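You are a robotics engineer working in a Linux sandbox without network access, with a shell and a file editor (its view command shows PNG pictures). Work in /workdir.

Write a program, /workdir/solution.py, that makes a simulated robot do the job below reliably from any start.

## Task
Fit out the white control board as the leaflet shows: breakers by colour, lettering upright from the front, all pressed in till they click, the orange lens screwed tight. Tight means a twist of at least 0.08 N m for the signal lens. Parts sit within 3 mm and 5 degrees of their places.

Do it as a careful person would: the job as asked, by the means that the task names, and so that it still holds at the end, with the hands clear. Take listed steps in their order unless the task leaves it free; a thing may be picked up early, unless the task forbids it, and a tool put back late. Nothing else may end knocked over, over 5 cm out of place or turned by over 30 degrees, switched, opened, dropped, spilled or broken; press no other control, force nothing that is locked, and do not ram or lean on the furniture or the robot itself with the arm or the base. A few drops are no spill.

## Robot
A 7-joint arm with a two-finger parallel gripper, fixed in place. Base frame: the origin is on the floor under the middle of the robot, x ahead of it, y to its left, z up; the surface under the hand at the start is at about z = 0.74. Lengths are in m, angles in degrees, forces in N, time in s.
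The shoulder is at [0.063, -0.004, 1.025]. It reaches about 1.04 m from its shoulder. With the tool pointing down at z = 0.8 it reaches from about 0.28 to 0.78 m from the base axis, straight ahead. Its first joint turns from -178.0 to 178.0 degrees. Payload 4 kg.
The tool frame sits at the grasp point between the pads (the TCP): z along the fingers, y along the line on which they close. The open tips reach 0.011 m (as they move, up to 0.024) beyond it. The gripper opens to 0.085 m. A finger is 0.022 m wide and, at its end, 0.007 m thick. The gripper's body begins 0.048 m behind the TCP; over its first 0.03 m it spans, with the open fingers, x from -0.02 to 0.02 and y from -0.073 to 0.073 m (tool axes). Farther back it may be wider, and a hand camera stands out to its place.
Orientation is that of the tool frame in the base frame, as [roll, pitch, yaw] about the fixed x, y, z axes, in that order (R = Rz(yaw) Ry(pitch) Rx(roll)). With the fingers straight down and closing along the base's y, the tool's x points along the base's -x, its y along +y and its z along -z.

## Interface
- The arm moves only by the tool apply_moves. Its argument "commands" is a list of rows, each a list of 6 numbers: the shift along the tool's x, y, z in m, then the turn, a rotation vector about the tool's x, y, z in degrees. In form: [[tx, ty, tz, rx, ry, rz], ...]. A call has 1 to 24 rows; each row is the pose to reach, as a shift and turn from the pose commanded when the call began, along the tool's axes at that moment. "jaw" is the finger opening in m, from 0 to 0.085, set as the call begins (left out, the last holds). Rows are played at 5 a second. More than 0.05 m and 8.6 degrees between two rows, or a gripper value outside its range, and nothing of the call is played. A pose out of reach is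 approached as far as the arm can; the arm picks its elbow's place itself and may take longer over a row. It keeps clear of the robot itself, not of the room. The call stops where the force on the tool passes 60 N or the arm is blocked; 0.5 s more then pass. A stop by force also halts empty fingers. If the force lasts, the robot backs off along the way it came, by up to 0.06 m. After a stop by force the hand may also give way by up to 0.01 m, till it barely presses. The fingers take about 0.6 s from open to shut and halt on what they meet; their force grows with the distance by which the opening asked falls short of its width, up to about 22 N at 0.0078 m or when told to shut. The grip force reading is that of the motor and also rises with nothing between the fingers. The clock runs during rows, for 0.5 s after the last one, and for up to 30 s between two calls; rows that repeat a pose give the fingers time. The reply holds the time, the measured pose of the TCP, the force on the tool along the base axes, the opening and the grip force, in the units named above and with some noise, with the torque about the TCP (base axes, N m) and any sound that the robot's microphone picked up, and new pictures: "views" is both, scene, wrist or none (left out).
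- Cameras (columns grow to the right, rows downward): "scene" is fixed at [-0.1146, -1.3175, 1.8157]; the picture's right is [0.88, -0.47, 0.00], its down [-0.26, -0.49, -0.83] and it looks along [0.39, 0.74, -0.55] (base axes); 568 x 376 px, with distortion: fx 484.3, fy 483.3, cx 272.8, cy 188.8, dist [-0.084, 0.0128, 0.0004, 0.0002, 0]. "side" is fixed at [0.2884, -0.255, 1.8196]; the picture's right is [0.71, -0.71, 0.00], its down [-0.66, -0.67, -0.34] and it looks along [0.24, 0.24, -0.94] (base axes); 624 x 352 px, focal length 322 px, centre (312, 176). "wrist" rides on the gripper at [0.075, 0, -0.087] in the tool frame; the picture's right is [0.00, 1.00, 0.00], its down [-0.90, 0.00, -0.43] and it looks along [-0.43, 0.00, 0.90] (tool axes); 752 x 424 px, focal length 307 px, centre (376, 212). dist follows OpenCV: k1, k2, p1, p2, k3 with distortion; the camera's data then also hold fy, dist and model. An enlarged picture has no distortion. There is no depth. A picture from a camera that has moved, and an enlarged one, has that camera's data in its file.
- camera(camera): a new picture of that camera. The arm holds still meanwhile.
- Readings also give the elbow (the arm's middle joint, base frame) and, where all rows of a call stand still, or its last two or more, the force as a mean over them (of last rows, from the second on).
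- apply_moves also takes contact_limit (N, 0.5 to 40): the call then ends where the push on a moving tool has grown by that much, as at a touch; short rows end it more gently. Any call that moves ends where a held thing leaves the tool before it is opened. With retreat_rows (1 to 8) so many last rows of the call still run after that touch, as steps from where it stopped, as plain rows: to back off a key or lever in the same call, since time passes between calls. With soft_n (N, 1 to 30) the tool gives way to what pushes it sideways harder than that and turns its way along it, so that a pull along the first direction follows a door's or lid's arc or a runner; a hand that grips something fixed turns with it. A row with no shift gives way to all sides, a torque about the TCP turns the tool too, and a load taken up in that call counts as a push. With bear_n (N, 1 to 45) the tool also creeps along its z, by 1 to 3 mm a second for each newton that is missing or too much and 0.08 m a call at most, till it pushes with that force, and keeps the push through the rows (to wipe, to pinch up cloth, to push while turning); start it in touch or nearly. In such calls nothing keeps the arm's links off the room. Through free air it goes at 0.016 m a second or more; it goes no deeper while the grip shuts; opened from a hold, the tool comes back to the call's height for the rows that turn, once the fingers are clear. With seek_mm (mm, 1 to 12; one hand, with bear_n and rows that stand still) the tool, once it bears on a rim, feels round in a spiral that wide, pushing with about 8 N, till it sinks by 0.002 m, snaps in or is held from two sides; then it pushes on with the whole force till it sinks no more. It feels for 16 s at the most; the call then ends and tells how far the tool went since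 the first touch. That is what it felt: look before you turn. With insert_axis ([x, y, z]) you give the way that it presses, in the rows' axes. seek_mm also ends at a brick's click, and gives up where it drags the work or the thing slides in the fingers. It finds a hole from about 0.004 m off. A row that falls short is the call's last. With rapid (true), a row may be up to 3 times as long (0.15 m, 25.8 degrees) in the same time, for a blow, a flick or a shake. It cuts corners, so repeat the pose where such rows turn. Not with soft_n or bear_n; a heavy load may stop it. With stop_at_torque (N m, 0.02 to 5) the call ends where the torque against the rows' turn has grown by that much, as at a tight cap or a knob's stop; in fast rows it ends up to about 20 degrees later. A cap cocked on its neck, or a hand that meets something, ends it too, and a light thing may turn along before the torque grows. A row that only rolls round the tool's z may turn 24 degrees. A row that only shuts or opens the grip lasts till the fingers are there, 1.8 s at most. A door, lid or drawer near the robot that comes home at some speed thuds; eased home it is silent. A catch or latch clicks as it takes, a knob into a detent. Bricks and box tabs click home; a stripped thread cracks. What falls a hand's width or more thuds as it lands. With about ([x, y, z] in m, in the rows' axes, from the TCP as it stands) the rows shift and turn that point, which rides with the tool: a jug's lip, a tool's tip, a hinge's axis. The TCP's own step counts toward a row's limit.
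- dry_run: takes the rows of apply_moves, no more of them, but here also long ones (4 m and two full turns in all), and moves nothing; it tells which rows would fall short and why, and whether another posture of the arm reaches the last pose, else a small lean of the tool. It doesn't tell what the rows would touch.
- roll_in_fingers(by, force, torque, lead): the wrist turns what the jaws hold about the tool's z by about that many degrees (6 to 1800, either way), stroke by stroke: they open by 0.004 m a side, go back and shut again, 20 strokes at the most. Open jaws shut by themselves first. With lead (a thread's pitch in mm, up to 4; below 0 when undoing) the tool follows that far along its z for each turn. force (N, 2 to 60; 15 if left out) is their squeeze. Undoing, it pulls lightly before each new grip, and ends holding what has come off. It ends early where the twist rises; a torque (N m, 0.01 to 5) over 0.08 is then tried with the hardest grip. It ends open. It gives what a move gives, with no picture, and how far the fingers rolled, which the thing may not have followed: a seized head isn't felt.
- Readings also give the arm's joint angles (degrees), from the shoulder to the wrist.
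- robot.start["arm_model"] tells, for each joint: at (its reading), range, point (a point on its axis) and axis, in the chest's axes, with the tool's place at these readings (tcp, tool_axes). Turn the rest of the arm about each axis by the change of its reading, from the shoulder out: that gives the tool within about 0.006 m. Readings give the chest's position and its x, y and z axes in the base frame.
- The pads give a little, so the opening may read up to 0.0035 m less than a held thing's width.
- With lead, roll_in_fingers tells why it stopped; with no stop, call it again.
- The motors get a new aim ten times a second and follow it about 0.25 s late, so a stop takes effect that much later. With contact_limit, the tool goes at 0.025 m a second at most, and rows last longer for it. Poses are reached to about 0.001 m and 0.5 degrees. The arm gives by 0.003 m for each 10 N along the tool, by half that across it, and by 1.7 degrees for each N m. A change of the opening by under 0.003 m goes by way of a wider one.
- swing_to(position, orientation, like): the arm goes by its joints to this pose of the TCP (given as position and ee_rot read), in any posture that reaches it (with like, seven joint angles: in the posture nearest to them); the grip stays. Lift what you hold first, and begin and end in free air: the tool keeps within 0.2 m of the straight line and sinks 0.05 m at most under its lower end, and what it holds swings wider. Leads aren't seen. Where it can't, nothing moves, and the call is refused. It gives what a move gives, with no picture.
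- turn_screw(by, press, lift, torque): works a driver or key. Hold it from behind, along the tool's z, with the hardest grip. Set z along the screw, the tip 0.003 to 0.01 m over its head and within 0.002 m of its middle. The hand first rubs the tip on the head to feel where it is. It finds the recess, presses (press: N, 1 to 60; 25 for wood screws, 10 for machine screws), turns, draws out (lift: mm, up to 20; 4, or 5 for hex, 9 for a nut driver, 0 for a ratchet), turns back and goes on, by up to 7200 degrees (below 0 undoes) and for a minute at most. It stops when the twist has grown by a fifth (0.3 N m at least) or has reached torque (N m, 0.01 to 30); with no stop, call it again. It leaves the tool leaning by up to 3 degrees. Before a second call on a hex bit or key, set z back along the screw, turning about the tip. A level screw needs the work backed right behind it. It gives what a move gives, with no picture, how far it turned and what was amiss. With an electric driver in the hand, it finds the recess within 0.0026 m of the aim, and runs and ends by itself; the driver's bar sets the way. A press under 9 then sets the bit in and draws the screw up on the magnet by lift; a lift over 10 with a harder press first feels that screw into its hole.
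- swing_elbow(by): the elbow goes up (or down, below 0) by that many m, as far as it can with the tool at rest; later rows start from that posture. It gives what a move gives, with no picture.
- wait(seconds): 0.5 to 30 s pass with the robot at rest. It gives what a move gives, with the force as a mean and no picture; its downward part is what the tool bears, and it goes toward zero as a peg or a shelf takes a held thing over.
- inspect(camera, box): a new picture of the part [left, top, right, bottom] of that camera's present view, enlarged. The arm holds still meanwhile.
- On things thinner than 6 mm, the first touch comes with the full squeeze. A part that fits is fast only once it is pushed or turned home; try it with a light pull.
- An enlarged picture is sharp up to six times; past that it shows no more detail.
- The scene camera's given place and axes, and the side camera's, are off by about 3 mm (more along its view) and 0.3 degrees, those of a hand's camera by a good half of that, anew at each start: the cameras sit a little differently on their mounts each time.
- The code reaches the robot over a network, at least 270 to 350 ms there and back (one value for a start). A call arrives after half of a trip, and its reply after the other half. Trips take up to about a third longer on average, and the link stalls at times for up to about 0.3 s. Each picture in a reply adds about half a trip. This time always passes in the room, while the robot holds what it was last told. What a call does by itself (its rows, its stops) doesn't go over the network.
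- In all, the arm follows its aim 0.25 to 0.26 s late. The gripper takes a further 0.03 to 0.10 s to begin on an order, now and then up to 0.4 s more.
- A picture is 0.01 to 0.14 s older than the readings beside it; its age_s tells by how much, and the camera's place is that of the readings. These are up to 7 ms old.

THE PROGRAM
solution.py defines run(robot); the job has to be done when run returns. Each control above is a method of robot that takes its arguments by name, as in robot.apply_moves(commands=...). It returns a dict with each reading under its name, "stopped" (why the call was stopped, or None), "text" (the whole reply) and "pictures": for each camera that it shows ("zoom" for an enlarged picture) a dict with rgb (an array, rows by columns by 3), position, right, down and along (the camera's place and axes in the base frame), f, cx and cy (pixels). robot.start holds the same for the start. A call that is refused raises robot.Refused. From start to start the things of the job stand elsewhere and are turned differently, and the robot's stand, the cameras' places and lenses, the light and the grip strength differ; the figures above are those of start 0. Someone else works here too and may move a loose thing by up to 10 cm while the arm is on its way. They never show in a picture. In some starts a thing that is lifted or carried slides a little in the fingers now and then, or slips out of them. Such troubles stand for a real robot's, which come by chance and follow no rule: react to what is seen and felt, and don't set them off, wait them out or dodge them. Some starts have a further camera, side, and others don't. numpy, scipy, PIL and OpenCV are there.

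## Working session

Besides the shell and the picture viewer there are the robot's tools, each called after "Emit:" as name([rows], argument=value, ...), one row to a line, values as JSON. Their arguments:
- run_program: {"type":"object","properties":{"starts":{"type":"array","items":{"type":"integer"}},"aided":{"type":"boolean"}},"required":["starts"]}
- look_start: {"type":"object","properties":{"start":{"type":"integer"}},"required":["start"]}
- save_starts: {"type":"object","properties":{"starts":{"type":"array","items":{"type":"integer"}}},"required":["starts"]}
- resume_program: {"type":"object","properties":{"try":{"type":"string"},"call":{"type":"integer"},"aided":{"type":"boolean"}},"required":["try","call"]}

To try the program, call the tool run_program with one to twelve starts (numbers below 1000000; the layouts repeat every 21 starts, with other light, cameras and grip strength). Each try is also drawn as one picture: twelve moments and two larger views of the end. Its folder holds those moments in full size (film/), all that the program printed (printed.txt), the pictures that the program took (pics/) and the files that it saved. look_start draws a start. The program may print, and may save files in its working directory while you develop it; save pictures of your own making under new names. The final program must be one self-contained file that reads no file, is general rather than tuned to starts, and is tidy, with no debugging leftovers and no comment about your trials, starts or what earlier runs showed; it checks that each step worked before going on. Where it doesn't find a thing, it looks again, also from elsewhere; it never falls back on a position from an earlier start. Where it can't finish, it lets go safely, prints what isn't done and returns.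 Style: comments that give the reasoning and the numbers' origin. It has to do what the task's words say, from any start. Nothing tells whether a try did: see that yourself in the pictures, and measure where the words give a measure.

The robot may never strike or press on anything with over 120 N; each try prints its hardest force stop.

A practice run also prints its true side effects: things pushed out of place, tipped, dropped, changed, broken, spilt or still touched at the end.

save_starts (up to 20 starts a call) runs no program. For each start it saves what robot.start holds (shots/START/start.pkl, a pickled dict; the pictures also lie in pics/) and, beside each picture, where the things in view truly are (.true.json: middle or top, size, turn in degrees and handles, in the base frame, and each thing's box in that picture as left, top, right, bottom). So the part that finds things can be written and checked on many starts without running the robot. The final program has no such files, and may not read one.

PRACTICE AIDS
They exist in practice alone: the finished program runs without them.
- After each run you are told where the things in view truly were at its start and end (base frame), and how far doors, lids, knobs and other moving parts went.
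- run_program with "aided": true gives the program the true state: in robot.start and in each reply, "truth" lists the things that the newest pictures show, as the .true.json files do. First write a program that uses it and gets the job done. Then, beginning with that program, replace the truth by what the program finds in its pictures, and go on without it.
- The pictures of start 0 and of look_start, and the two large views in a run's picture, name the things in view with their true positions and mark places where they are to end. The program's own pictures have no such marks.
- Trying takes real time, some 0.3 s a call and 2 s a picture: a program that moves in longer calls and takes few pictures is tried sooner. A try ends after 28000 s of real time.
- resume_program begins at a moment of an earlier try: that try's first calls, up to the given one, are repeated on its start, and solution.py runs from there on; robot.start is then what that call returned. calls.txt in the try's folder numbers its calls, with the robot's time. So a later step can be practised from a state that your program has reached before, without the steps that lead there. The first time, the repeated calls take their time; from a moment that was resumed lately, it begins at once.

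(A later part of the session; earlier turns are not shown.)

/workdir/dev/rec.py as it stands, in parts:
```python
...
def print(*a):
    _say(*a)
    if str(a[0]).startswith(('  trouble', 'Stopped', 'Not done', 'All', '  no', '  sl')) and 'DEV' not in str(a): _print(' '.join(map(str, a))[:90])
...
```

```bash
cd /workdir; cat src/e_parts.py
```

```text
# --------------------------------------------------------- the loose parts

# The 24 ways to lay a box on one of its faces with its edges along the axes.
BOX_TURNS = np.round(Rotation.create_group('O').as_matrix())
# Upright, on a long side, on an end, and the same three turned over.
SIDES = turn([(0, 0, 0), (90, 0, 0), (0, 90, 0), (180, 0, 0), (-90, 0, 0), (0, -90, 0)])
# A breaker's body is nearly square, so its blade might be on any of the other edges.
BLADE_TURNS = pose(about(EY, [90, 180, 270]))
# A pose that reaches into a fixture loses up to this much merit. Holders and
# slots count as solid, so a breaker that stands properly in one gets it back.
MOST_CLASH = 0.8


def evidence(model, poses, scenes):
    """For each pose: how much better the pictures are explained with the part
    there than without it, and how well its colours fit (0 to 1).
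    A scene is a view with the surfaces that it would show without the part."""
    poses = poses.astype(np.float32)
    spots = np.c_[model.spots, np.ones(len(model.spots), np.float32)].T
    gain, fitting, seen = np.zeros((3, len(poses)))
    colours = np.where(poses[:, 2, 2:3] > 0.6, model.spot_colours, IN_SHADE[model.spot_colours])
    for view, labels in scenes:
        p = ((view.matrix.astype(np.float32) @ poses).reshape(-1, 4) @ spots).reshape(len(poses), 3, -1)
        depth = np.maximum(p[:, 2], 1)
        u, v = (p[:, 0] / depth + 0.5).astype(np.int32), (p[:, 1] / depth + 0.5).astype(np.int32)
        inside = (u > 0) & (u < view.size[0]) & (v > 0) & (v < view.size[1])
        index = np.where(inside, v * view.size[0] + u, 0)
        eye = place(inverse(poses), view.eye[None])[:, 0].astype(np.float32)
        facing = (eye @ model.normals.T - np.sum(model.spots * model.normals, 1)) / length(eye)[:, None]
        label, code = labels.ravel()[index], view.codes.ravel()[index]
        in_sight = model.in_sight[(eye @ SIGHT_LINES.T).argmax(1)]
        weight = np.maximum(facing, 0) * model.weights * in_sight * (inside & (label != HIDDEN))
        fit = LIKELIHOOD[colours, code]
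        # The scenery counts a little less, so that a wrong colour always costs.
        better = fit - 0.7 * LIKELIHOOD[label, code]
        # The black fittings may well stand in front of the part.
        better = np.where(label == COLOUR['black'], np.maximum(better, -1), better)
        gain += np.sum(weight * better, 1)
        fitting += np.sum(weight * (fit > -3), 1)
        seen += weight.sum(1)
    return gain, fitting / np.maximum(seen, 1)


def climb(poses, score, rng, steps, axes=np.eye(3)):
    """Random search from many poses at once, with steps of about the given six
    sizes along the axes. Each keeps its best variant, the steps shrink, and the
    worse half drops out."""
    values = score(poses)
    for count, scale in ((16, 1.0), (8, 0.6), (4, 0.35), (2, 0.18)):
        order = np.argsort(-values)[:count]
        poses, values = poses[order], values[order]
        for _ in range(np.count_nonzero(steps) // 2 + 1):
            moves = rng.normal(size=(len(poses), 200 // count, 6)) * scale * steps
            moves *= rng.random(moves.shape) < 0.6
            tried = pose(turn(moves[..., 3:] @ axes.T) @ poses[:, None, :3, :3],
                         poses[:, None, :3, 3] + moves[..., :3] @ axes.T)
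            marks = score(tried.reshape(-1, 4, 4)).reshape(len(poses), -1)
            rows, best = np.arange(len(poses)), marks.argmax(1)
            gains = marks[rows, best] > values
            poses[gains], values[gains] = tried[rows, best][gains], marks[rows, best][gains]
    return poses[values.argmax()], values.max()


def firm(*sigmas):
    """Information matrix of a pose known to these three mm and three degrees."""
    return np.diag(1 / np.array(sigmas, float) ** 2)


def refine(model, prior, firmness, views, blockers, reaches=(4, 3, 2, 1.5, 1, 1)):
    """Fit a pose to the edges in the views, sought within the given reaches (mm).
    Returns the pose and the share of outline points that lie on an edge."""
    T = prior
    agreeing = np.zeros(0)
    for reach in reaches:
        away = np.r_[T[:3, 3] - prior[:3, 3], turn_vector(T[:3, :3] @ prior[:3, :3].T)]
        normal, pull, agreeing = firmness.copy(), -firmness @ away, np.zeros(0)
        for view in views:
            points, slope, offset, weight, agrees = edge_terms(view, model.pieces, T, reach, blockers, 2)
            J = motion_columns(points, slope, T[:3, 3])
            normal += 0.2 * (J.T * weight) @ J
            pull += 0.2 * (J.T * weight) @ offset
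            agreeing = np.r_[agreeing, agrees]
        T = nudged(T, np.linalg.solve(normal, pull))
    return T, (np.mean(agreeing > 0.3) if len(agreeing) > 12 else 0.0)


class Part:
    def __init__(self, model, T, views):
        self.model, self.pose, self.views = model, T, views
        # The seat that it is fast in, how often it has been set down, and whether
        # pressing it has been tried.
        self.seat, self.stops, self.pressed = None, 0, False

    def boxes(self):
        return self.model.boxes.at(self.pose)

    @property
    def centre(self):
        return self.pose[:3, 3]


class World:
    """What is known of the bench: the board, the leaflet and the parts."""

    def __init__(self, board, leaflet):
        self.board, self.leaflet, self.parts = board, leaflet, []
        table = Boxes(pose(p=(0, 0, TABLE_TOP - 50)), (900, 900, 50))
        self.fixed = (table + Boxes.round(FIXTURES)).at(board) + leaflet
        self.rng = np.random.default_rng(0)

    def loose(self):
        return [part for part in self.parts if not part.seat]

    def framed(self):
        return [part for part in self.parts if part.seat and part.seat.kind == 'frame']

    def obstacles(self, *but):
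        return sum((part.boxes() for part in self.parts if part not in but), self.fixed)

    def floor(self, points):
        """Height of the flat surface under each point."""
        local = place(inverse(self.board), points)
        level = np.full(points.shape[:-1], TABLE_TOP)
        for piece in (WOOD, PLATE, LANDMARKS[-1]):
            over = np.all(np.abs(local[..., :2] - piece.centre[:2]) < piece.half[:2], -1)
            level[over] = piece.centre[2] + piece.half[2]
        # The top of a seated box carries what has come down on it.
        for part in self.framed():
            top = part.seat.pose[2, 3] + part.model.top
            over = np.all(np.abs(local[..., :2] - part.seat.pose[:2, 3]) < part.model.half[1::-1], -1)
            level[over & (local[..., 2] > top - 8)] = top
        return level + self.board[2, 3]

    def headroom(self, model, poses):
        """How far a part in each pose is above resting on something flat."""
        feet = model.cloud[::3] if model.is_round else np.vstack(model.boxes.corners())
        points = place(poses, feet)
        return (points[..., 2] - self.floor(points)).min(-1)

    def scenes(self, views, but=None):
        """The views, each with the pixels of the known parts marked as hidden. Where
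        a seated box shows a colour that isn't its own, something may lie on it."""
        scenes = []
        parts, framed = [part for part in self.parts if part is not but], self.framed()
        for view in views:
            labels, own = view.scenery.copy(), np.full_like(view.scenery, HIDDEN)
            for part in sorted(parts, key=lambda part: (part not in framed, -length(part.centre - view.eye))):
                model = part.model
                for cloud in ([1.1 * model.cloud] if model.is_round
                              else [CORNERS * (model.half + 1), model.pieces[-1].cloud]):
                    view.fill(labels, place(part.pose, cloud), HIDDEN)
                    view.fill(own, place(part.pose, cloud), HIDDEN)
                for piece in model.pieces if part in framed else ():
                    view.fill(own, place(part.pose, piece.cloud), piece.colour)
            strange = (LIKELIHOOD[own, view.codes] < -3.5) & (view.scenery != HIDDEN)
            scenes.append((view, np.where(strange, own, labels)))
        return scenes

    @staticmethod
    def best_views(views, point, count):
        """The nearest views that show a point."""
        showing = [view for view in views if view.shows(view.project(point)[0], 6)]
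        return sorted(showing, key=lambda view: view.project(point)[1] / view.f)[:count]

    def blobs(self, colour, views):
        """Patches of a colour that nothing known explains: (view, pixel, point)."""
        found = []
        for view, labels in self.scenes(views):
            fit = LIKELIHOOD[colour][view.codes]
            mask = (fit > -2.5) & (fit > LIKELIHOOD[labels, view.codes] + 1.5) & (labels < HIDDEN)
            _, _, stats, middles = cv2.connectedComponentsWithStats(mask.astype(np.uint8))
            for area, uv in zip(stats[1:, cv2.CC_STAT_AREA], middles[1:]):
                point = view.on_level(uv, self.board[2, 3] + 10)
                scale = view.project(point)[1] / view.f
                # Half a dot of a controller is the least that is worth a try.
                least = 12 if colour == COLOUR['red'] else 60
                if area >= 4 and area * scale ** 2 > least:
                    found.append((area / scale, view, uv, point))
        return [entry[1:] for entry in sorted(found, key=lambda entry: -entry[0])]

    def rest(self, model, poses, eye):
        """The poses slid along the line of sight till they touch the bench."""
        for _ in range(2):
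            sight = poses[..., :3, 3] - eye
            poses = shifted(poses, sight * (self.headroom(model, poses) / -sight[..., 2])[..., None])
        return poses

    def guesses(self, model, colour, view, uv, count=1500):
        """Poses at any turn in which some spot of that colour falls on the pixel."""
        rng = self.rng
        upright = rng.random(count) < (0.3 if model in BREAKERS else 0.7)
        laid = np.where(upright[:, None, None], np.eye(3), BOX_TURNS[rng.integers(24, size=count)])
        tips = rng.normal(size=(count, 3)) * [1, 1, 0] * rng.choice([0, 8, 25], (count, 1))
        R = turn(tips) @ about(EZ, rng.uniform(0, 360, count)) @ laid
        spots = model.spots[model.spot_colours == colour]
        arm = (R @ spots[rng.integers(len(spots), size=count), :, None])[..., 0]
        levels = self.board[2, 3] + rng.choice([10, 10, 35], count)
        return self.rest(model, pose(R, view.on_level(uv, levels) - arm), view.eye)

    def scorer(self, model, scenes):
        area = model.weights.sum() / 4 * len(scenes)

        def score(poses):
            gap = self.headroom(model, poses)
            # Nothing sinks into the bench, little rests above it, and few
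            # parts end up on their heads.
            doubt = (0.1 * np.maximum(-gap - 2, 0) + 0.02 * np.maximum(gap - 2, 0)
                     + 0.4 * (poses[:, 2, 2] < (-0.5 if model in BREAKERS or model.is_round else 0.5)))
            return evidence(model, poses, scenes)[0] / area - doubt
        return score

    def tilted(self, model, T, eye):
        """Stances at the tilt of T: with the lowest corner on the bench and, if
        it seems too high for that, lying on something else."""
        loose = firm(5, 5, 5, 8, 8, 8)
        corners = model.boxes.at(T).corners().reshape(-1, 3)
        lowest = corners[(corners[:, 2] - self.floor(corners)).argmin()]
        touch = motion_columns(lowest[None], EZ[None], T[:3, 3])
        return ([(self.rest(model, T, eye), loose + touch.T @ touch, 0.0)]
                + [(T, loose, -0.15)] * bool(self.headroom(model, T) > 3))

    def flat(self, model, T, eye):
        """The stance on the face of T that is most nearly down. The lens can't
        stay tilted and seldom lies, though its outline hardly shows either."""
        axis = np.abs(T[2, :3]).argmax()
        level = turned(T, turn(swing(T[:3, axis] * np.sign(T[2, axis]), EZ)), T[:3, 3])
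        return (self.rest(model, level, eye), firm(5, 5, 0.3, 0.2, 0.2, 8),
                0.6 if model.is_round and axis == 2 else 0.25)

    def wedged(self, model, T):
        """The stance of a breaker that leans in a holder or slot, if T is near one."""
        feet = place(np.r_[T[None], self.board @ BREAKER_SPOTS], model.foot * EZ[None])[:, 0]
        shifts = feet[1:] - feet[0]
        shift = shifts[length(shifts).argmin()]
        pivot = motion_columns(np.tile(feet[0], (3, 1)), np.eye(3), T[:3, 3])
        near = model in BREAKERS and length(shift) < 10 and T[2, 2] > 0.8
        return [(shifted(T, shift + 0.5 * EZ), firm(9, 9, 9, 8, 8, 2) + pivot.T @ pivot, MOST_CLASH)] * bool(near)

    def stances(self, model, poses, score, eye):
        """Ways in which the part may rest, found from some rough poses, as
        (pose, firmness, credit). The less freedom, the more credit."""
        loose, _ = climb(poses, score, self.rng, np.array([4, 4, 4, 12, 12, 12]))
        # A box has nearly the same outline when turned over, so try that too.
        flips = self.rest(model, loose @ pose(BOX_TURNS), eye)
        loose, best = climb(np.r_[loose[None], flips], score, self.rng, np.array([2, 2, 2, 6, 6, 6]))
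        found = self.tilted(model, loose, eye) + self.tilted(model, poses[score(poses).argmax()], eye)
        yaws = about(EZ, np.arange(0, 360, 7.5))
        for side in SIDES[:1 if model.is_round else 4 if len(model.twins) > 1 else None]:
            flats = self.rest(model, pose(yaws @ side, loose[:3, 3]), eye)
            if side[2, 2] > 0.5 or score(flats).max() > best - 1:
                found.append(self.flat(model, climb(flats, score, self.rng, np.array([3, 3, 0, 0, 0, 6]))[0], eye))
        if model.is_round:
            # Only its outline tells which way a lying lens points.
            found += [self.flat(model, T, eye) for T in pose(yaws[::4] @ SIDES[1], loose[:3, 3])]
        centres = np.array([stance[0][:3, 3] for stance in found])
        for spot in self.board @ BREAKER_SPOTS if model in BREAKERS else ():
            if length(centres - spot[:3, 3]).min() < 12:
                found.append((spot, firm(0.4, 0.4, 0.3, 0.5, 0.5, 1), 0.45 + MOST_CLASH))
        return found

    def fit(self, model, poses, views, but=None):
        """The best fit that can be reached from some rough poses:
        (merit, part), or None if it doesn't look like such a part."""
        scenes, eye = self.scenes(views, but), views[0].eye
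        score, obstacles, solid = self.scorer(model, scenes), self.obstacles(but), self.obstacles(*self.loose())

        def judge(rough, firmness, credit):
            T, share = refine(model, rough, firmness, views, obstacles.near(rough[:3, 3], 90))
            depth = -solid.clearance(model.boxes, T[None])[0]
            credit -= np.clip(0.2 * (depth - 1.5), 0, MOST_CLASH)
            # A part that the hand has set down most likely still lies that way up.
            as_left = but and not but.views and ((but.pose @ model.twins)[:, 2, :3] @ T[2, :3]).max() > 0.9
            return score(T[None])[0] + 2 * share + credit + 0.5 * bool(as_left), share, T, firmness, credit

        def best():
            return max(results, key=lambda result: result[0])

        results = [judge(*stance) for stance in self.stances(model, poses, score, eye)]
        sharpest = max(results, key=lambda result: result[1])[2]
        results += [judge(*stance) for stance in [self.flat(model, sharpest, eye)] + self.wedged(model, sharpest)]
        merit, share, T, _, _ = best()
        if 0.25 < share < 0.65 and merit > 1:
            # A poor outline often means that the tilt is wrong.
            rocked = T @ pose(turn([(a, 0, 0) for a in (-30, -12, 12, 30)] + [(0, -12, 0), (0, 12, 0)]))
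            results += [judge(*self.tilted(model, rough, eye)[0]) for rough in rocked]
        if model in BREAKERS:
            _, _, T, firmness, credit = best()
            results += [judge(rough, firmness, credit) for rough in T @ BLADE_TURNS]
        merit, share, T, _, credit = best()
        colours = evidence(model, T[None], scenes)[1][0]
        self.last = (merit, share, colours, credit); self.all = results
        return (merit, Part(model, T, views)) if share > 0.4 and colours > 0.5 else None

    def missing(self, model):
        return (sum(seat.model is model for seat in SEATS)
                - sum(part.model is model for part in self.parts))

    def search(self, model, views, colour=None):
        """Add parts of this kind that the views show and that aren't known yet."""
        colour = model.key if colour is None else colour
        while self.missing(model):
            tried, fits = [], []
            for view, uv, point in self.blobs(colour, views):
                claimed = any(length(point - part.centre) < length(model.half) for _, part in fits)
                if claimed or any(length(point - other) < 15 for other in tried) or len(tried) > 11:
                    continue
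                tried.append(point)
                result = self.fit(model, self.guesses(model, colour, view, uv),
                                  self.best_views(views, point, 3) or [view])
                # True parts reach 2 and more; shadows and fittings stay near 1.
                fits += [result] if result and result[0] > 1.3 else []
            taken = []
            for _, part in sorted(fits, key=lambda result: -result[0]):
                apart = all(length(part.centre - other.centre) > 2.5 * model.half.min() for other in taken)
                if apart and self.missing(model):
                    taken.append(part)
                    self.parts.append(part)
            if not taken:
                return

    def agreement(self, part, T, view):
        """How well one view bears out a part in a pose, or None if too little shows.
        Colours and outline together give about 3 if it is there, and less than
        0 if it is gone; the black controllers give 1.5."""
        blockers = self.obstacles(part).near(T[:3, 3], 90)
        points = place(T, part.model.spots[part.model.normals @ T[2, :3] > 0.3])
        if np.mean(view.shows(view.project(points)[0]) & ~blockers.hide(view.eye, points, 0.5)) < 0.5:
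            return None
        _, share = refine(part.model, T, firm(0.7, 0.7, 0.7, 1, 1, 1), [view], blockers, (1.5, 1))
        return min(self.scorer(part.model, self.scenes([view], part))(T[None])[0], 6 * share - 0.8) + 2 * share

    def refit(self, part, view):
        """Fit a part again with a new view. The earlier views help with the depth,
        unless the new one contradicts them. False if it isn't there."""
        found = []
        for views, credit in (([view] + part.views[:2], 0.6), ([view], 0.0))[not part.views:]:
            result = self.fit(part.model, part.pose[None], views, part)
            mark = result and self.agreement(part, result[1].pose, view)
            if mark and mark > 0.7:
                found.append((mark + credit, result[1]))
        if found:
            best = max(found, key=lambda entry: entry[0])[1]
            part.pose, part.views = best.pose, best.views
        return bool(found)

    def review(self, view, but=None, near=None):
        """Follow up loose parts that are no longer quite where they were seen,
        and any that are close to a place of trouble."""
        for part in self.loose():
            if part is but or length(part.centre - view.eye) > 450:
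                continue
            mark = self.agreement(part, part.pose, view)
            troubled = near is not None and length((part.centre - near)[:2]) < 50
            if mark is not None and (mark < 1 or troubled) and not self.refit(part, view) and mark < 0:
                self.parts.remove(part)

    def sitting_in(self, seat):
        """The loose part that is in a seat, but perhaps not yet home; or None."""
        for part in self.loose():
            homes = self.board @ seat.pose @ seat.model.twins
            off = part.centre - homes[0, :3, 3]
            if (part.model is seat.model and length(off[:2]) < 4 and off[2] < 12
                    and min(difference(part.pose, home)[1] for home in homes) < (25 if part.model.is_round else 12)):
                return part
        return None

    def search_all(self, views):
        for model in KINDS:
            self.search(model, views)


# Big parts first, since their ports and the lens share the breakers' colours.
KINDS = (COMPUTER, RADIO, REGULATOR, LENS, CONTROLLER) + BREAKERS
```

```bash
cd /workdir; sed -n 140,310p src/b_models.py; cat src/d_board.py
```

```text
        """Spots all over the surface, each with its normal, colour and weight."""
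        spots = []
        for piece in self.pieces:
            if self.is_round:
                spots += self.round_spots(piece)
                continue
            pitch = 3.5 if piece.weight > 1 else max(4.0, length(self.half) / 6.5)
            for axis, sign in [(2, 1)] if piece.trim else itertools.product(range(3), (-1, 1)):
                counts = np.maximum(np.round(2 * piece.half / pitch), 1).astype(int)
                counts[axis] = 1
                cells = 2 * piece.half / counts
                weight = np.prod(np.delete(cells, axis)) * piece.weight
                normal = sign * np.eye(3)[axis]
                for cell in np.ndindex(*counts):
                    spot = piece.centre - piece.half + cells * np.add(cell, 0.5)
                    spot += normal * piece.half
                    probe = spot + 0.2 * normal
                    if not any(np.all(np.abs(probe - other.centre) < other.half)
                               for other in self.pieces):
                        spots.append((*spot, *normal, piece.colour, weight))
        spots = np.array(spots, np.float32)
        self.spots, self.normals = spots[:, :3], spots[:, 3:6]
        self.spot_colours, self.weights = spots[:, 6].astype(int), spots[:, 7]

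    @staticmethod
    def round_spots(piece):
        """The corner points of a round piece serve as its spots."""
        area = 4 * np.pi * piece.half[0] * piece.half[2] / len(piece.cloud[::2])
        return [(*(0.95 * p), *unit(p), piece.colour, area) for p in piece.cloud[::2]]


def module(name, colour, size, ports, key):
    """A box with a row of ports along the front of its top face."""
    pitch = (size[0] - 12) / len(ports)
    trim = [block(port, ((i - (len(ports) - 1) / 2) * pitch, 9 - size[1] / 2, size[2] / 2 + 0.5),
                  (pitch - 3, 9, 1), trim=True) for i, port in enumerate(ports)]
    return Model(name, [block(colour, (0, 0, 0), size, 2.7)] + trim, key, 1)


def controller():
    fins = block('fins', (0, 0, 12), (32, 28, 4), trim=True)
    # Seven fins side by side: a patch to know it by, but no outline to fit.
    fins.sharp, fins.weight = False, 1
    dots = [round_piece('red' if x * y > 0 else 'fins', x, y, [(3.5, 10), (3.5, 11.5)], 12, True)
            for x in (-27, 27) for y in (-8, 8)]
    return Model('speed controller', [block('black', (0, 0, 0), (70, 34, 20), 2.5), fins] + dots,
                 'red', 2)


def breaker(colour):
    blade, tongue = block('metal', (0, 0, -17), (22, 4, 8)), block(colour, (0, 0, -16), (8, 5, 6))
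    # Small as they are, these two alone tell the top from the foot.
    blade.weight = tongue.weight = 2
    return Model(colour + ' breaker', [block(colour, (0, 0, 0), (30, 10, 26), 1.8), blade, tongue], colour, 2)


def lens():
    profile = [(8, -18.5), (16, -18.5), (16, -12), (16, -6.5), (15.6, -1), (15.2, 4), (15, 9),
               (13.2, 13), (9.2, 16.5), (2, 18.5)]
    return Model('signal lens', [round_piece('amber', 0, 0, profile, 25)], 'amber', 12)


COMPUTER = module('computer', 'grey', (84, 56, 24), ('black', 'yellow', 'black', 'green'), 'green')
REGULATOR = module('regulator', 'blue', (44, 32, 20), ('white', 'red'), 'blue')
RADIO = module('radio', 'purple', (70, 44, 20), ('white', 'white', 'black'), 'purple')
LENS, CONTROLLER = lens(), controller()
ORANGE, GREEN, YELLOW = (breaker(colour) for colour in ('orange', 'green', 'yellow'))
BREAKERS = (ORANGE, GREEN, YELLOW)

# The board's frame has its origin on the white plate under the middle of the
# power block, x away from the side marked FRONT and y to the left.
PLATE_Z, WOOD_TOP, TABLE_TOP = 759.0, -8.0, -19.0
FRAME_HEIGHT, SLOT_TOP, SOCKET = 6.0, 22.0, (126.0, -143.0)


class Seat:
    """Where a part is to go: its pose there and the height of the rim that its
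    foot has to pass, both in the board's frame. The kinds are frame, slot and
    socket, and holder and bench for setting things aside."""

    def __init__(self, kind, model, x, y, foot, rim, R=np.eye(3)):
        self.kind, self.model, self.foot, self.rim = kind, model, foot, rim
        self.pose = pose(R, (x, y, foot - (model.cloud @ R[2]).min()))

    def __str__(self):
        return '%s for the %s at (%.0f, %.0f)' % (self.model.name, self.kind, *self.pose[:2, 3])


def leaflet_steps():
    """The leaflet's steps in their order, with its plan of breaker colours.
    Lettering runs along -y, which is upright from the front."""
    def framed(model, x, y):
        return Seat('frame', model, x, y, 0.5, FRAME_HEIGHT, about(EZ, -90))

    def slotted(model, *spots):
        return [Seat('slot', model, x, y, 14.5, SLOT_TOP) for x, y in spots]

    return ([framed(COMPUTER, 126, 122), framed(REGULATOR, 126, 32), framed(RADIO, 126, -52),
             Seat('socket', LENS, *SOCKET, 13, 26)]
            + [framed(CONTROLLER, x, y) for x in (32, -34) for y in (122, -122)]
            + slotted(ORANGE, (30, 39), (30, -39), (-30, 39), (-30, -39))
            + slotted(GREEN, (30, 13), (-30, -13))
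            + slotted(YELLOW, (30, -13), (-30, 13)))


def holder_seats(model):
    return [Seat('holder', model, x, y, WOOD_TOP + 2, WOOD_TOP + 10) for x, y in HOLDERS]


SEATS = leaflet_steps()
# The breakers come in holders on the wood, four on either side of the plate.
HOLDERS = [(-68, side * y) for side in (1, -1) for y in (235, 275, 315, 355)]
BREAKER_SPOTS = np.array([seat.pose for seat in holder_seats(ORANGE) + SEATS if seat.model in BREAKERS])


def frame_walls(seat):
    """A frame's four walls: 3 mm thick, 0.3 mm off the part, chamfered inside."""
    half = seat.model.half[1::-1] + 0.3
    section = [(0, 0), (3, 0), (3, FRAME_HEIGHT), (1.2, FRAME_HEIGHT), (0, FRAME_HEIGHT - 1.8)]
    walls = []
    for axis, sign in itertools.product((0, 1), (-1, 1)):
        cloud = np.array([(sign * (half[axis] + out), end * (half[1 - axis] + 3), z)
                          for out, z in section for end in (-1, 1)])
        walls.append(Piece('black', cloud[:, [axis, 1 - axis, 2]] + [*seat.pose[:2, 3], 0]))
    return walls


WOOD = block('wood', (40, 0, -13.5), (300, 800, 11))
PLATE = block('white', (46, 0, -4), (228, 360, 8))
# Black on white, these give the sharpest edges that the board has.
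LANDMARKS = ([wall for seat in SEATS if seat.kind == 'frame' for wall in frame_walls(seat)]
             + [block('black', (0, 0, 6), (112, 112, 12), 2.0)])
FITTINGS = ([block('black', (*seat.pose[:2, 3], 17), (32.4, 14.6, 10))
             for seat in SEATS if seat.model in BREAKERS]
            + [block('black', (x, y, -3), (32.4, 14.6, 10)) for x, y in HOLDERS]
            + [round_piece('black', *SOCKET, [(18, 0), (18, 11)]),
               round_piece('black', *SOCKET, [(10, 11), (10, 19)]),
               round_piece('white', *SOCKET, [(5, 19), (5, 26)])])
# The cream label on the wood would otherwise pass for a glossy yellow breaker.
FIXTURES = [WOOD, PLATE, block('label', (-99.5, 0, WOOD_TOP), (18, 111, 0.2))] + LANDMARKS + FITTINGS


def finger_tip(opening):
    """How far the tips reach past the TCP. They swing on 57.5 mm links, which
    gives the stated 11 mm when open and 24 mm when shut."""
    return 11 + np.sqrt(57.5 ** 2 - (opening / 2 - 5.7) ** 2) - 44


def span(x, y, z):
    """Centre and half size of the box between three pairs of bounds."""
    bounds = np.array([x, y, z], float)
    return bounds.mean(1), np.abs(bounds[:, 1] - bounds[:, 0]) / 2


def finger_boxes(opening):
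    """Tip, pad and knuckle of either finger, in the tool's frame."""
    tip, inner = finger_tip(opening), opening / 2
    spans = [span((-wide, wide), (side * inner, side * (inner + thick)), z)
             for side in (-1, 1) for wide, thick, z in (
                 (11, 7, (tip - 6.5, tip)), (11, 13, (tip - 38, tip - 6.5)),
                 (17, 22, (tip - 46, tip - 38)), (20, 33, (tip - 62, tip - 46)))]
    return Boxes([pose(p=c) for c, _ in spans], [h for _, h in spans])


def hand_boxes(opening):
    """The fingers, the gripper's body, the wrist and the camera."""
    spans = [span((-20, 20), (-73, 73), (-78, -48)), span((-46, 46), (-46, 46), (-300, -70)),
             span((-56, -30), (-18, 18), (-125, -83)), span((40, 100), (-47, 47), (-180, -78))]
    return finger_boxes(opening) + Boxes([pose(p=c) for c, _ in spans], [h for _, h in spans])


# --------------------------------------------------------------- the board

def spot_board(view):
    """The board's rough pose, by matching a drawing of it at every turn against
    the picture laid flat on the plate's level. Also returns the correlation."""
    cell, reach = 4.0, 232
    xs, ys = np.arange(150, 1150, cell), np.arange(-750, 750, cell)
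    grid = np.stack(np.broadcast_arrays(xs[:, None], ys, PLATE_Z + 3), -1)
    uv = view.project(grid)[0]
    # Blue sets the plate apart from the wood better than brightness does.
    flat = view.sample(cv2.GaussianBlur(view.rgb[..., 2].astype(np.float32), (0, 0), 1.2), uv)
    seen = view.shows(uv)
    flat[~seen] = np.median(flat[seen])
    best = (-1.0, None)
    for yaw in np.arange(-180, 180, 4.0):
        drawing = np.full((4 * reach // 2 + 4,) * 2, 0.45, np.float32)
        for piece in [PLATE] + LANDMARKS + FITTINGS[-3:-2]:
            corners = ((piece.cloud - PLATE.centre) @ about(EZ, yaw).T)[:, 1::-1] + reach + 2
            cv2.fillConvexPoly(drawing, np.round(corners[hull(corners)]).astype(np.int32),
                               1.0 if piece is PLATE else 0.25)
        drawing = cv2.resize(drawing, None, fx=1 / cell, fy=1 / cell, interpolation=cv2.INTER_AREA)
        _, score, _, (col, row) = cv2.minMaxLoc(
            cv2.matchTemplate(flat, cv2.GaussianBlur(drawing, (0, 0), 0.8), cv2.TM_CCOEFF_NORMED))
        if score > best[0]:
            middle = np.array([xs[row] + reach, ys[col] + reach, PLATE_Z])
            best = (score, pose(about(EZ, yaw), middle) @ pose(p=PLATE.centre * [-1, -1, 0]))
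    return best


def calibrate(views, board, mount):
    """Fit the board's pose and the camera's mount together to the board's
    edges. Turning the hand between views is what tells the two apart.
    Also returns the share of edge points that agree."""
    # Priors: the stated error of the mount; the board lies level on the table.
    firmness = 1 / np.array([50, 50, 1, 0.01, 0.01, 10, 3, 3, 3, 0.3, 0.3, 0.3]) ** 2
    total = np.zeros(12)
    total[2] = board[2, 3] - PLATE_Z
    for reach in (10, 8, 6, 4, 3, 2, 2, 1.5, 1.5, 1.5):
        normal, pull, shares = np.diag(firmness), -firmness * total, []
        for view in views:
            view.remount(mount)
            points, slope, offset, weight, agrees = edge_terms(view, LANDMARKS, board, reach, Boxes(), 6)
            of_camera = -motion_columns(points, slope, view.eye).reshape(-1, 2, 3) @ view.anchor[:3, :3]
            J = np.c_[motion_columns(points, slope, board[:3, 3]), of_camera.reshape(-1, 6)]
            # Neighbouring points share their errors; a tenth of them count.
            normal += 0.1 * (J.T * weight) @ J
            pull += 0.1 * (J.T * weight) @ offset
            shares += list(agrees)
        step = np.linalg.solve(normal, pull)
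        total += step
        board, mount = nudged(board, step[:6]), nudged(mount, step[6:])
    for view in views:
        view.remount(mount)
    return board, mount, np.mean(shares) if shares else 0.0


def find_leaflet(views, board):
    """The leaflet as boxes. The card is 420 mm wide and leans back by 31 degrees
    from a line 215 mm behind the power block; how far to the side it stands is
    read from the steps in brightness at its two edges."""
    card = pose(about(EY, 31), (215, 0, TABLE_TOP))
    shifts, heights = np.arange(-90, 91, 2.0), np.arange(10, 170, 8.0)
    steps = np.zeros(len(shifts))
    for view, side in itertools.product(views, (-1, 1)):
        bright = []
        for half_width in (206, 214):
            points = np.stack(np.broadcast_arrays(0, shifts[:, None] + side * half_width, heights), -1)
            uv = view.project(place(board @ card, points))[0]
            bright.append(np.where(view.shows(uv), view.sample(view.image, uv).mean(-1), np.nan))
        steps += np.clip(np.nan_to_num(bright[0] - bright[1]), -0.3, 0.3).sum(1)
    middle = shifts[steps.argmax()]
    return Boxes([card @ pose(p=(2, middle, 165)), pose(p=(315, middle, TABLE_TOP))],
                 [(8, 215, 165), (95, 215, 6)]).at(board)
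```

```bash
cd /workdir; cat src/c_sight.py; cat dev/rec.py dev/build.sh dev/x_tumble.py
```

```text
# ------------------------------------------------------------------- sight

HIDDEN, UNKNOWN = len(PALETTE), len(PALETTE) + 1
LEVELS, LEVEL_STEP = 64, 0.04
# The looks of the coloured plastics: the share of white that gloss mixes in, the
# tint of the light (shaded sides get theirs off the wood), and how unlikely that is.
LOOKS = ((0.0, 1, 0.0), (0.1, 1, 0.3), (0.25, 1, 0.6), (0.45, 1, 0.9), (0.65, 1, 1.3),
         (0.0, (0.55, 0.44, 0.22), 1.0))
# Where black plastic mirrors the ceiling lamps, it is nearly as light as the table.
BLACK_LOOKS = ((0.0, 1, 0.0), (0.0, 1.4, 1.0))


def colour_table():
    """Log-likelihood of every quantised colour for every surface. The floor
    keeps glints, print and blur from counting for too much."""
    rgb = (np.indices((LEVELS,) * 3).reshape(3, -1).T + 0.5) * LEVEL_STEP

    def hue(c):
        return np.stack([c[..., 0] - c[..., 1], c[..., 1] - c[..., 2]], -1) \
            / (c.sum(-1, keepdims=True) + 0.15)

    seen, bright = hue(rgb), rgb.mean(1)
    table = np.zeros((len(PALETTE) + 2, len(rgb)), np.float32)
    table[:len(PALETTE)] = -4
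    for index, (pure, spread, least, most) in enumerate(PALETTE.values()):
        # Pictures are gamma coded, and it is light that mixes.
        light = np.array(pure) ** 2.2
        looks = LOOKS if index >= COLOUR['orange'] else BLACK_LOOKS if index == COLOUR['black'] else LOOKS[:1]
        for gloss, tint, cost in looks:
            colour = (light + gloss * (light.mean() - light)) ** (1 / 2.2) * tint
            shade = np.log(bright / colour.mean())
            off = np.maximum(np.maximum(np.log(least + gloss) - shade, shade - np.log(most + gloss / 2)), 0)
            # Grain and quantising blur the hue of dark pixels most, and cameras
            # differ by about a fifth in how strong they show a colour.
            wide = np.hypot(spread * (1 - 0.8 * gloss), 0.012 / bright)
            shift, strength = seen - hue(colour), length(hue(colour))
            paler = shift @ unit(hue(colour))
            miss = ((length(shift) ** 2 - paler ** 2) / wide ** 2
                    + paler ** 2 / (wide ** 2 + (0.2 * strength) ** 2))
            table[index] = np.maximum(table[index], -0.5 * miss - 0.5 * (off / 0.1) ** 2 - cost)
    # A second half serves where red is burnt out and may truly be any higher.
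    cube = table.reshape(len(table), LEVELS, -1)
    burnt = np.maximum.accumulate(cube[:, ::-1], axis=1)[:, ::-1]
    return np.c_[table, burnt.reshape(table.shape)]


LIKELIHOOD = colour_table()


def hull(uv):
    return cv2.convexHull(uv.astype(np.float32), returnPoints=False)[:, 0]


class View:
    """One picture of the hand camera. Its place is taken from the TCP reading
    and the mount, which the board calibrates, rather than as given."""

    def __init__(self, picture, tool, opening, mount):
        self.rgb, self.f = picture['rgb'], picture['f']
        self.middle = np.array([picture['cx'], picture['cy']]) - 0.5
        self.size = np.array(self.rgb.shape[1::-1])
        self.tool, self.opening = tool, opening
        self.anchor = pose(camera_axes(picture), tool[:3, 3])
        self.remount(mount)
        self.fingers = np.zeros(self.rgb.shape[:2], np.uint8)
        palm = Boxes(pose(p=(0, 0, -55)), (20, 60, 20))
        for corners in (finger_boxes(opening) + palm).at(tool).corners():
            self.fill(self.fingers, corners, 1)

    def remount(self, mount):
        self.pose = self.anchor @ mount
        self.eye = self.pose[:3, 3]
        lens = np.array([[self.f, 0, self.middle[0]], [0, self.f, self.middle[1]], [0, 0, 1]])
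        self.matrix = lens @ inverse(self.pose)[:3]

    def project(self, points):
        """Pixel (column, row) and depth."""
        p = points @ self.matrix[:, :3].T + self.matrix[:, 3]
        depth = np.maximum(p[..., 2], 1.0)
        return p[..., :2] / depth[..., None], depth

    def rays(self, uv):
        """Directions of pixels, one unit deep."""
        flat = (uv - self.middle) / self.f
        return flat @ self.pose[:3, :2].T + self.pose[:3, 2]

    def on_level(self, uv, z):
        rays = self.rays(uv)
        return self.eye + rays * ((z - self.eye[2]) / np.minimum(rays[..., 2], -1e-3))[..., None]

    def shows(self, uv, margin=2):
        inside = np.all((uv >= margin) & (uv <= self.size - 1 - margin), -1)
        u, v = np.moveaxis(np.clip(np.round(uv), 0, self.size - 1).astype(int), -1, 0)
        return inside & (self.fingers[v, u] == 0)

    def fill(self, canvas, cloud, value):
        uv, depth = self.project(cloud)
        if depth.min() > 5:
            cv2.fillConvexPoly(canvas, np.round(uv[hull(uv)] * 8).astype(np.int32),
                               int(value), shift=3)

    def sample(self, image, uv):
        uv = uv.astype(np.float32)
        return cv2.remap(image, uv[..., 0], uv[..., 1], cv2.INTER_LINEAR,
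                         borderMode=cv2.BORDER_REPLICATE)

    def settle(self, board, leaflet, tint):
        """Work out what the picture would show without loose parts, and take
        its exposure from that. Returns the colour of the table in it."""
        self.scenery = np.full(self.rgb.shape[:2], COLOUR['table'], np.uint8)
        grid = np.indices(self.scenery.shape)[::-1].transpose(1, 2, 0)
        spot = place(inverse(board), self.on_level(grid, board[2, 3] + TABLE_TOP))
        self.scenery[(np.abs(spot[..., 1]) > 580) | (np.abs(spot[..., 0] - 15) > 380)] = HIDDEN
        self.scenery[np.all(np.abs(spot[..., :2] - WOOD.centre[:2]) < WOOD.half[:2], -1)] = COLOUR['wood']
        for piece in FIXTURES:
            self.fill(self.scenery, place(board, piece.cloud), piece.colour)
        for corners in leaflet.corners():
            self.fill(self.scenery, corners, UNKNOWN)
        self.scenery[self.fingers > 0] = HIDDEN
        labels, rgb = self.scenery[::4, ::4], self.rgb[::4, ::4]
        plain = labels <= COLOUR['white']
        known = np.array([entry[0] for entry in PALETTE.values()])
        ratios = rgb[plain] / known[labels[plain]] if plain.sum() > 200 else np.full((1, 3), 130.0)
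        # The plate is often burnt out, which spoils its hue.
        hues = ratios[labels[plain] != COLOUR['white']] if tint is None else tint[None]
        tint = np.median(hues / np.maximum(hues.mean(1, keepdims=True), 1), axis=0)
        tint = tint / tint.mean()
        smooth = cv2.GaussianBlur(self.rgb.astype(np.float32), (0, 0), 0.6)
        exposure = (tint * np.median(ratios.mean(1))).astype(np.float32)
        self.image, self.burnt = smooth / exposure, 240 / exposure[0]
        self.codes = self.encode(self.image)
        return tint

    def encode(self, colours):
        """The columns of LIKELIHOOD that these colours fall in."""
        red, green, blue = np.moveaxis(np.clip(colours / LEVEL_STEP, 0, LEVELS - 1).astype(np.int32), -1, 0)
        return (((colours[..., 0] > self.burnt) * LEVELS + red) * LEVELS + green) * LEVELS + blue


def camera_axes(picture):
    u, _, vt = np.linalg.svd(np.c_[picture['right'], picture['down'], picture['along']])
    return u @ vt


def outline(view, pieces, T, spacing):
    """Points on the visible outlines of the pieces, in the model's frame, with
    their outward normals in the picture and their colours."""
    eye = place(inverse(T), view.eye[None])[0]
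    drawn = []
    for piece in pieces:
        uv, depth = view.project(place(T, piece.cloud))
        seen_from_above = eye[2] - piece.centre[2] > 0.2 * length(eye)
        if depth.min() < 20 or (piece.trim and not seen_from_above):
            continue
        ring = hull(uv)
        if len(ring) > 2:
            sides = uv[np.roll(ring, -1)] - uv[ring]
            drawn.append((piece, ring, uv[ring], unit(sides[:, ::-1] * [1, -1]), length(sides),
                          spacing * view.f / depth.mean()))
    found = []
    for piece, ring, corners, normals, sides, step in drawn:
        if not piece.sharp:
            continue
        ends = np.cumsum(sides)
        marks = np.linspace(0, ends[-1], max(int(ends[-1] / max(step, 2)), 8), endpoint=False)
        side = np.searchsorted(ends, marks, 'right')
        t = 1 - (ends[side] - marks) / sides[side]
        a, b = piece.cloud[ring[side]], piece.cloud[np.roll(ring, -1)[side]]
        points = a + (b - a) * t[:, None]
        outside = view.project(place(T, points))[0] + normals[side]
        keep = view.shows(outside)
        for other, _, other_corners, other_normals, _, _ in drawn:
            if other is not piece and (other.trim or not piece.trim):
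                offsets = outside @ other_normals.T - np.sum(other_corners * other_normals, 1)
                keep &= offsets.max(1) > 0.5
        found.append(np.c_[points, normals[side], np.full(len(side), piece.colour)][keep])
    found = np.vstack(found + [np.zeros((0, 6))])
    colours = found[:, 5].astype(int)
    return found[:, :3], found[:, 3:5], colours if T[2, 2] > 0.6 else IN_SHADE[colours]


def find_edges(view, uv, normals, colours, reach):
    """Along each normal, the offset in pixels to the nearest strong step that
    has the right colour inside, and how far that step is to be trusted."""
    step = max(0.5, reach / 16)
    rise, clear = 2, 4
    count = int(np.ceil(reach / step)) + 1
    offsets = np.arange(-count - clear, count + clear + 1) * step
    profile = view.sample(view.image, uv[:, None] + normals[:, None] * offsets[:, None])
    fits = LIKELIHOOD[colours[:, None], view.encode(profile)]

    def at(values, by):
        return values[:, clear + by:values.shape[1] - clear + by]

    slope = length(at(profile, rise) - at(profile, -rise))
    inside, outside = at(fits, -clear), at(fits, clear)
    belief = np.exp(0.4 * inside) / (1 + np.exp(-2 * (inside - outside)))
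    score = np.minimum(slope, 0.3 + 0.1 * slope) * belief
    score *= np.exp(-0.5 * (offsets[clear:-clear] / reach) ** 2)
    peak = (slope[:, 1:-1] >= slope[:, :-2]) & (slope[:, 1:-1] > slope[:, 2:])
    score = score[:, 1:-1] * peak
    best, rows = score.argmax(1) + 1, np.arange(len(uv))
    before, top, after = (slope[rows, best + by] for by in (-1, 0, 1))
    between = np.clip(0.5 * (before - after) / np.minimum(before - 2 * top + after, -1e-6), -1, 1)
    trust = np.clip((score[rows, best - 1] - 0.015) / 0.1, 0, 1)
    return offsets[clear + best] + between * step, trust


def edge_terms(view, pieces, T, reach, blockers, spacing):
    """For outline points: where they are, how their pixel offset to the edge
    found changes as they move, that offset, and a robust weight."""
    points, normals, colours = outline(view, pieces, T, spacing)
    points = place(T, points)
    keep = ~blockers.hide(view.eye, points, 0.5)
    points, normals, colours = points[keep], normals[keep], colours[keep]
    if not len(points):
        return points, points, np.zeros(0), np.zeros(0), np.zeros(0)
    uv, depth = view.project(points)
    scale = view.f / np.median(depth)
    window = max(reach * scale, 2.0)
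    # Rounded edges darken, so outlines show about 0.2 mm inside the true ones.
    offset, trust = find_edges(view, uv - 0.2 * scale * normals, normals, colours, window)
    slant = np.sum(normals * (uv - view.middle), 1) / view.f
    slope = (np.c_[normals, -slant] @ view.pose[:3, :3].T) * (view.f / depth)[:, None]
    # Neither the pixels nor the models are better than this.
    noise = np.hypot(0.35, 0.15 * scale)
    agrees = trust / (1 + (offset / max(noise, window / 3)) ** 2) ** 2
    return points, slope, offset, agrees / noise ** 2, agrees


def motion_columns(points, slope, origin):
    return np.c_[slope, np.radians(np.cross(points - origin, slope))]


# ---- dev only
import pickle as _pk, time as _time
np.set_printoptions(precision=1, suppress=True, linewidth=200)
class _Rec:
    def __init__(s, robot):
        s._r = robot; s.Refused = robot.Refused; s._n = 0; s._f = open('log.pkl', 'wb'); s.truth = None; s.t = 0
        s.start = s._keep('start', {}, robot.start)
    def _keep(s, name, kw, r):
        q = dict(r); s.t = r.get('time', s.t)
        if r.get('pictures'):
            q['pictures'] = {k: dict(v, rgb=cv2.imencode('.png', v['rgb'])[1].tobytes()) for k, v in r['pictures'].items() if k in ('wrist', 'zoom')}
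        _pk.dump((name, kw, q), s._f); s._f.flush(); s._n += 1
        if r.get('truth'): s.truth = r['truth']
        return {k: v for k, v in r.items() if k != 'truth'}
    def mark(s, *a):
        _pk.dump(('mark', a, {}), s._f); s._f.flush()
    def __getattr__(s, name):
        f = getattr(s._r, name)
        return lambda **kw: s._keep(name, kw, f(**kw))
_R = [None]; _log = open('dev.txt', 'w'); _print = print
def _say(*a):
    _print('[%d %.0f]' % (_R[0]._n - 1, _R[0].t), *a, file=_log, flush=True)
def print(*a):
    _say(*a)
    if str(a[0]).startswith(('  trouble', 'Stopped', 'Not done', 'All', '  no', '  sl')) and 'DEV' not in str(a): _print(' '.join(map(str, a))[:90])
def _wrap(cls, name, after):
    f = getattr(cls, name)
    def g(self, *a, **k):
        r = f(self, *a, **k); after(self, r, *a, **k); return r
    setattr(cls, name, g)
def _rel(A, B, T):
    return np.r_[T[:3, :3].T @ (B[:3, 3] - A[:3, 3]), T[:3, :3].T @ turn_vector(B[:3, :3] @ A[:3, :3].T)]
def _true(h):
    tr = _R[0].truth
    if not tr: return ''
    m = h.part.model; P = h.held(); mid = place(P, np.array([[0, 0, (m.top + m.foot) / 2]]))[0]
    t = min(tr, key=lambda t: length(mid - 1e3 * np.array(t['centre'])))
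    return 'TRUE %s tilt %d/%.0f' % (h.arm.pose[:3, :3].T @ (1e3 * np.array(t['centre']) - mid), t['tilt'], angle_between(P[:3, 2], EZ))
_held_pose = held_pose; _H = [None]
def held_pose(model, expected, view, world, doubt):
    T = _held_pose(model, expected, view, world, doubt); h = _H[0]
    _say('    hold doubt', doubt, _rel(expected, T, h.arm.pose), 'open %.1f' % h.arm.opening, _true(h))
    _R[0].mark('hold', KINDS.index(model), T, expected, h.mount, world.board, h.tint)
    return T
_wrap(Hand, '__init__', lambda h, r, *a: _H.__setitem__(0, h))
_wrap(Arm, 'unwind', lambda a, r: print('  the arm unwound', np.round(a.reply['joint angles'])))
_wrap(Hand, 'wind', lambda h, r, seat, *a, **k: _say('    wound %.0f h %.1f twist %.2f' % (h.wound, h.height(seat), h.twist()), h.arm.force, r, h.arm.sounds))
_wrap(Hand, 'is_tight', lambda h, r, seat: print('  the lens: wound %.0f h %.1f twist %.2f' % (h.wound, h.height(seat), h.twist()), r, h.arm.sounds))
_wrap(Hand, 'press', lambda h, r, part: print('  it was pressed', part.model.name, r))
_wrap(Hand, 'feel_in', lambda h, r: print('  it was felt in', h.part.model.name, h.arm.sounds))
_agree = World.agreement
def _agree2(w, part, T, view):
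    r = _agree(w, part, T, view)
    if r is not None and r < 1.2: _say('      agree', part.model.name, '%.2f' % r, 'seated' * bool(part.seat))
    return r
World.agreement = _agree2
def _low(h, r, seat=None, home=None, *a):
    if h.part:
        S = h.world.board @ seat.pose if isinstance(seat, Seat) else h._S
        h._S = S
        _say('    at', (h.held()[:3, 3] - S[:3, 3]), 'tilt %.1f' % angle_between(h.held()[:3, 2], S[:3, 2]), 'F', h.arm.force, 'M', h.arm.reply['moment'], h.arm.sounds, (h.arm.stopped or '')[:40], 'lean %.0f' % angle_between(h.arm.pose[:3, 2], -EZ))
for _n in ('lower', 'bear_down', 'feel_in'): _wrap(Hand, _n, _low)
_refit = World.refit
def _refit2(w, part, view):
    before = part.pose; r = _refit(w, part, view)
    _say('    refit', part.model.name, r, _rel(before, part.pose, np.eye(4)), len(part.views), np.round(w.last, 2).tolist(), 'at', part.centre - w.board[:3, 3], 'tilt %.0f' % angle_between(part.pose[:3, 2], EZ))
    return r
World.refit = _refit2
_search = World.search
def _search2(w, model, views, colour=None):
    n = len(w.parts); _search(w, model, views, colour)
    for p in w.parts[n:]: _say('    found', model.name, p.centre - w.board[:3, 3], 'tilt %.0f' % angle_between(p.pose[:3, 2], EZ), len(p.views))
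World.search = _search2
_wrap(Hand, 'pick', lambda h, r, m: _say('    picked cost %.1f w %.0f/%.0f lean %.0f open %.1f' % (m.own_cost, m.width, m.opening, angle_between(m.tool[:3, 2], -EZ), h.arm.opening), 'miss', _rel(m.tool, h.arm.pose, m.tool), 'F', h.arm.force, 'j', np.round(h.arm.reply['joint angles'])))
_run = run
def run(robot):
    t = _time.time(); c = _time.process_time()
    r = _R[0] = _Rec(robot)
    try: _run(r)
    finally: _print('calls', r._n, 'sim %.0f real %.0f cpu %.0f' % (r.t, _time.time() - t, _time.process_time() - c))
_look_round = Job.look_round
def _look_round2(j, near=None, everywhere=False):
    w = j.world
    _R[0].mark('world', [(KINDS.index(p.model), p.pose, SEATS.index(p.seat) if p.seat else -1) for p in w.parts], near, everywhere)
    _look_round(j, near, everywhere)
Job.look_round = _look_round2
cd /workdir; cat src/[a-z]_*.py dev/rec.py $1 > solution.py; python3 -c "import ast;ast.parse(open('solution.py').read())" && wc -l solution.py
_rng = [None]; _travel = Hand.travel; _fresh = [False]; _dropped = set(); _seat = [None]
_wrap(Hand, 'pick', lambda h, r, m: _fresh.__setitem__(0, True))
_fill = Job.fill
def _fill2(j, seat):
    _seat[0] = seat
    if SEATS.index(seat) in _WANT: _fill(j, seat); _print('  the seat', SEATS.index(seat), 'OK' if j.is_filled(seat) else 'FAILED') if not j.is_filled(seat) else None
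Job.fill = _fill2
def _work(j):
    j.find_board()
    for seat in SEATS: j.fill(seat)
    j.inspect()
    for seat in SEATS:
        if SEATS.index(seat) not in _WANT:
            p = Part(seat.model, np.eye(4), []); p.seat = seat; j.world.parts.append(p)
Job.work = _work
def _travel2(h, goal, jaw=None, picture=False):
    g = _rng[0] = _rng[0] or np.random.default_rng(int(abs(h.world.board[0, 3] * 1e6)))
    fresh, _fresh[0] = _fresh[0], False
    if h.part and fresh and _seat[0] not in _dropped and SEATS.index(_seat[0]) in _DROP:
        _dropped.add(_seat[0])
        path = h.route(within_reach(goal), 0)
        if len(path) > 4:
            k = int(g.integers(2, len(path) - 1))
            h.arm.play(path[:k], hold=1)
            for _ in range(50):
                T = within_reach(turned(shifted(h.arm.aim, 15 * EZ), about(about(EZ, g.uniform(0, 360)) @ EX, g.uniform(10, 55)), h.arm.aim[:3, 3]))
                load = hand_boxes(h.width + 8) + h.part.model.boxes.at(inverse(h.grip))
                way = line(h.arm.aim, T)
                if reachable(way).all() and h.world.obstacles().clearance(load, way).min() > 5:
                    h.arm.play(way, hold=1); break
            h.arm.set_jaw(h.width + 8); h.arm.play([h.arm.aim], hold=2)
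            h.arm.set_jaw(h.width - 12)
            raise Trouble('DEV drop %s at %s' % (h.part.model.name, (h.held()[:3, 3] - h.world.board[:3, 3]).round()))
    return _travel(h, goal, jaw, picture)
Hand.travel = _travel2
_WANT = _DROP = range(8)
```

```bash
cd /workdir; cat src/[a-z]_*.py > /tmp/s.py; python3 -m pyflakes /tmp/s.py 2>&1 | head; awk '{ if (length($0)>120) a++; else if (length($0)>110) b++; else if (length($0)>100) c++ } END {print a, b, c}' /tmp/s.py; python3 - <<'EOF'
import re,ast,collections
s=open('/tmp/s.py').read(); t=ast.parse(s)
names=collections.Counter(re.findall(r'[A-Za-z_]\w*',s))
for n in ast.walk(t):
    if isinstance(n,(ast.FunctionDef,ast.ClassDef)) and names[n.name]<2: print('def',n.name)
    if isinstance(n,ast.Name) and isinstance(n.ctx,ast.Store) and names[n.id]<2: print('var',n.id)
    if isinstance(n,ast.Attribute) and isinstance(n.ctx,ast.Store):
        if not any(isinstance(m,ast.Attribute) and m.attr==n.attr and isinstance(m.ctx,ast.Load) for m in ast.walk(t)): print('attr',n.attr)
for f in ast.walk(t):
    if isinstance(f,ast.FunctionDef):
        loads={m.id for m in ast.walk(f) if isinstance(m,ast.Name) and isinstance(m.ctx,ast.Load)}
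        for a in f.args.args:
            if a.arg not in loads and a.arg!='self': print('arg',f.name,a.arg)
        for m in ast.walk(f):
            if isinstance(m,ast.Name) and isinstance(m.ctx,ast.Store) and m.id not in loads and m.id!='_': print('local',f.name,m.id)
        if not any(isinstance(m,ast.Attribute) and m.attr==f.name for m in ast.walk(t)) and not any(isinstance(m,ast.Name) and m.id==f.name for m in ast.walk(t)) and not f.name.startswith('__'): print('unused',f.name)
EOF
grep -n "arm.shift(" /tmp/s.py | head -3; grep -n "\.last\b\|\.all\b[^(]" dev/*.py | cut -c1-80; ls runs | tail -5; ls shots/0 shots/0/pics
```

```text
python3.13: No module named pyflakes
1 20 64
def __add__
def __str__
def __bool__
attr last
local outline corners
dev/b1.py:31:            rows.append((int(s),i,k,short(m.name),t['tilt'],round(f
dev/b2.py:13:    print(a,place(inverse(R.board),c[None])[0],'err',res and errs(r
dev/b3.py:40:            if r: log.append((round(r[0],1),int(length(errs(r[1],[t
dev/b4.py:22:            if r and len(a)<4: log.append((round(r[0],1),int(length
dev/base.py:20:        s.r=robot; s.last=robot.start; s.p,s.R=pose_of(robot.star
dev/base.py:34:            s.last=s.r.apply_moves(commands=rows,views=views,**kw
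dev/base.py:36:            if s.last['stopped']:
dev/base.py:37:                print('STOP',s.last['stopped']); s.p,s.R=pose_of(
dev/base.py:38:        mp,mR=pose_of(s.last)
dev/base.py:39:        print('go',np.round(p,3),round(y1),'err mm',np.round((mp-
dev/base.py:40:        return s.last
dev/base.py:42:        pickle.dump(dict(r,pose=s.last),open(name+'.pkl','wb'))
dev/e2.py:17:    a.go(P+[0,0,0.1],R); show('lift',a.last)
dev/e2.py:26:    a.p,a.R=pose_of(a.last)
dev/e2.py:35:    a.go(P+[0,0,0.03],R,step=0.01); show('lift',a.last)
dev/e2.py:36:    a.go(P+[0,0,0.08],R); show('lift',a.last)
dev/e2.py:51:    a.go(P+[0,0,0.12],R); show('lift',a.last)
dev/e4.py:18:        a.go(P+[0,0,0.12],R,hold=3); show('lift',a.last)
dev/e4.py:19:        if a.last['stopped']: continue
dev/e4.py:40:        a.go(P+[0,0,0.12],R,hold=3); show('lift',a.last)
dev/f1.py:8:    up=max(a[0] for a in W.all if a[2][2,2]>0.1); dn=max([a[0] for a
dev/rec.py:68:    _say('    refit', part.model.name, r, _rel(before, part.pose, 
dev/t10.py:11:        r=W.fit(m,T[None],vs); print('  ',np.array(W.last))
dev/t12.py:12:                _,e,dy,dt=errs(r[1],TR); o.append('%s %s %.0f %.0f
dev/t12.py:13:            else: o.append('none %s'%np.array(W.last)); bad=True
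dev/t6.py:6:        r=f0(model,*a,**k); log.append((short(model.name),W.last,r a
021_start82
021_start83
021_start84
022_start84
023_start82
shots/0:
pics
start.pkl

shots/0/pics:
000_scene.json
000_scene.png
000_scene.true.json
000_side.json
000_side.png
000_side.true.json
000_wrist.json
000_wrist.png
000_wrist.true.json
```

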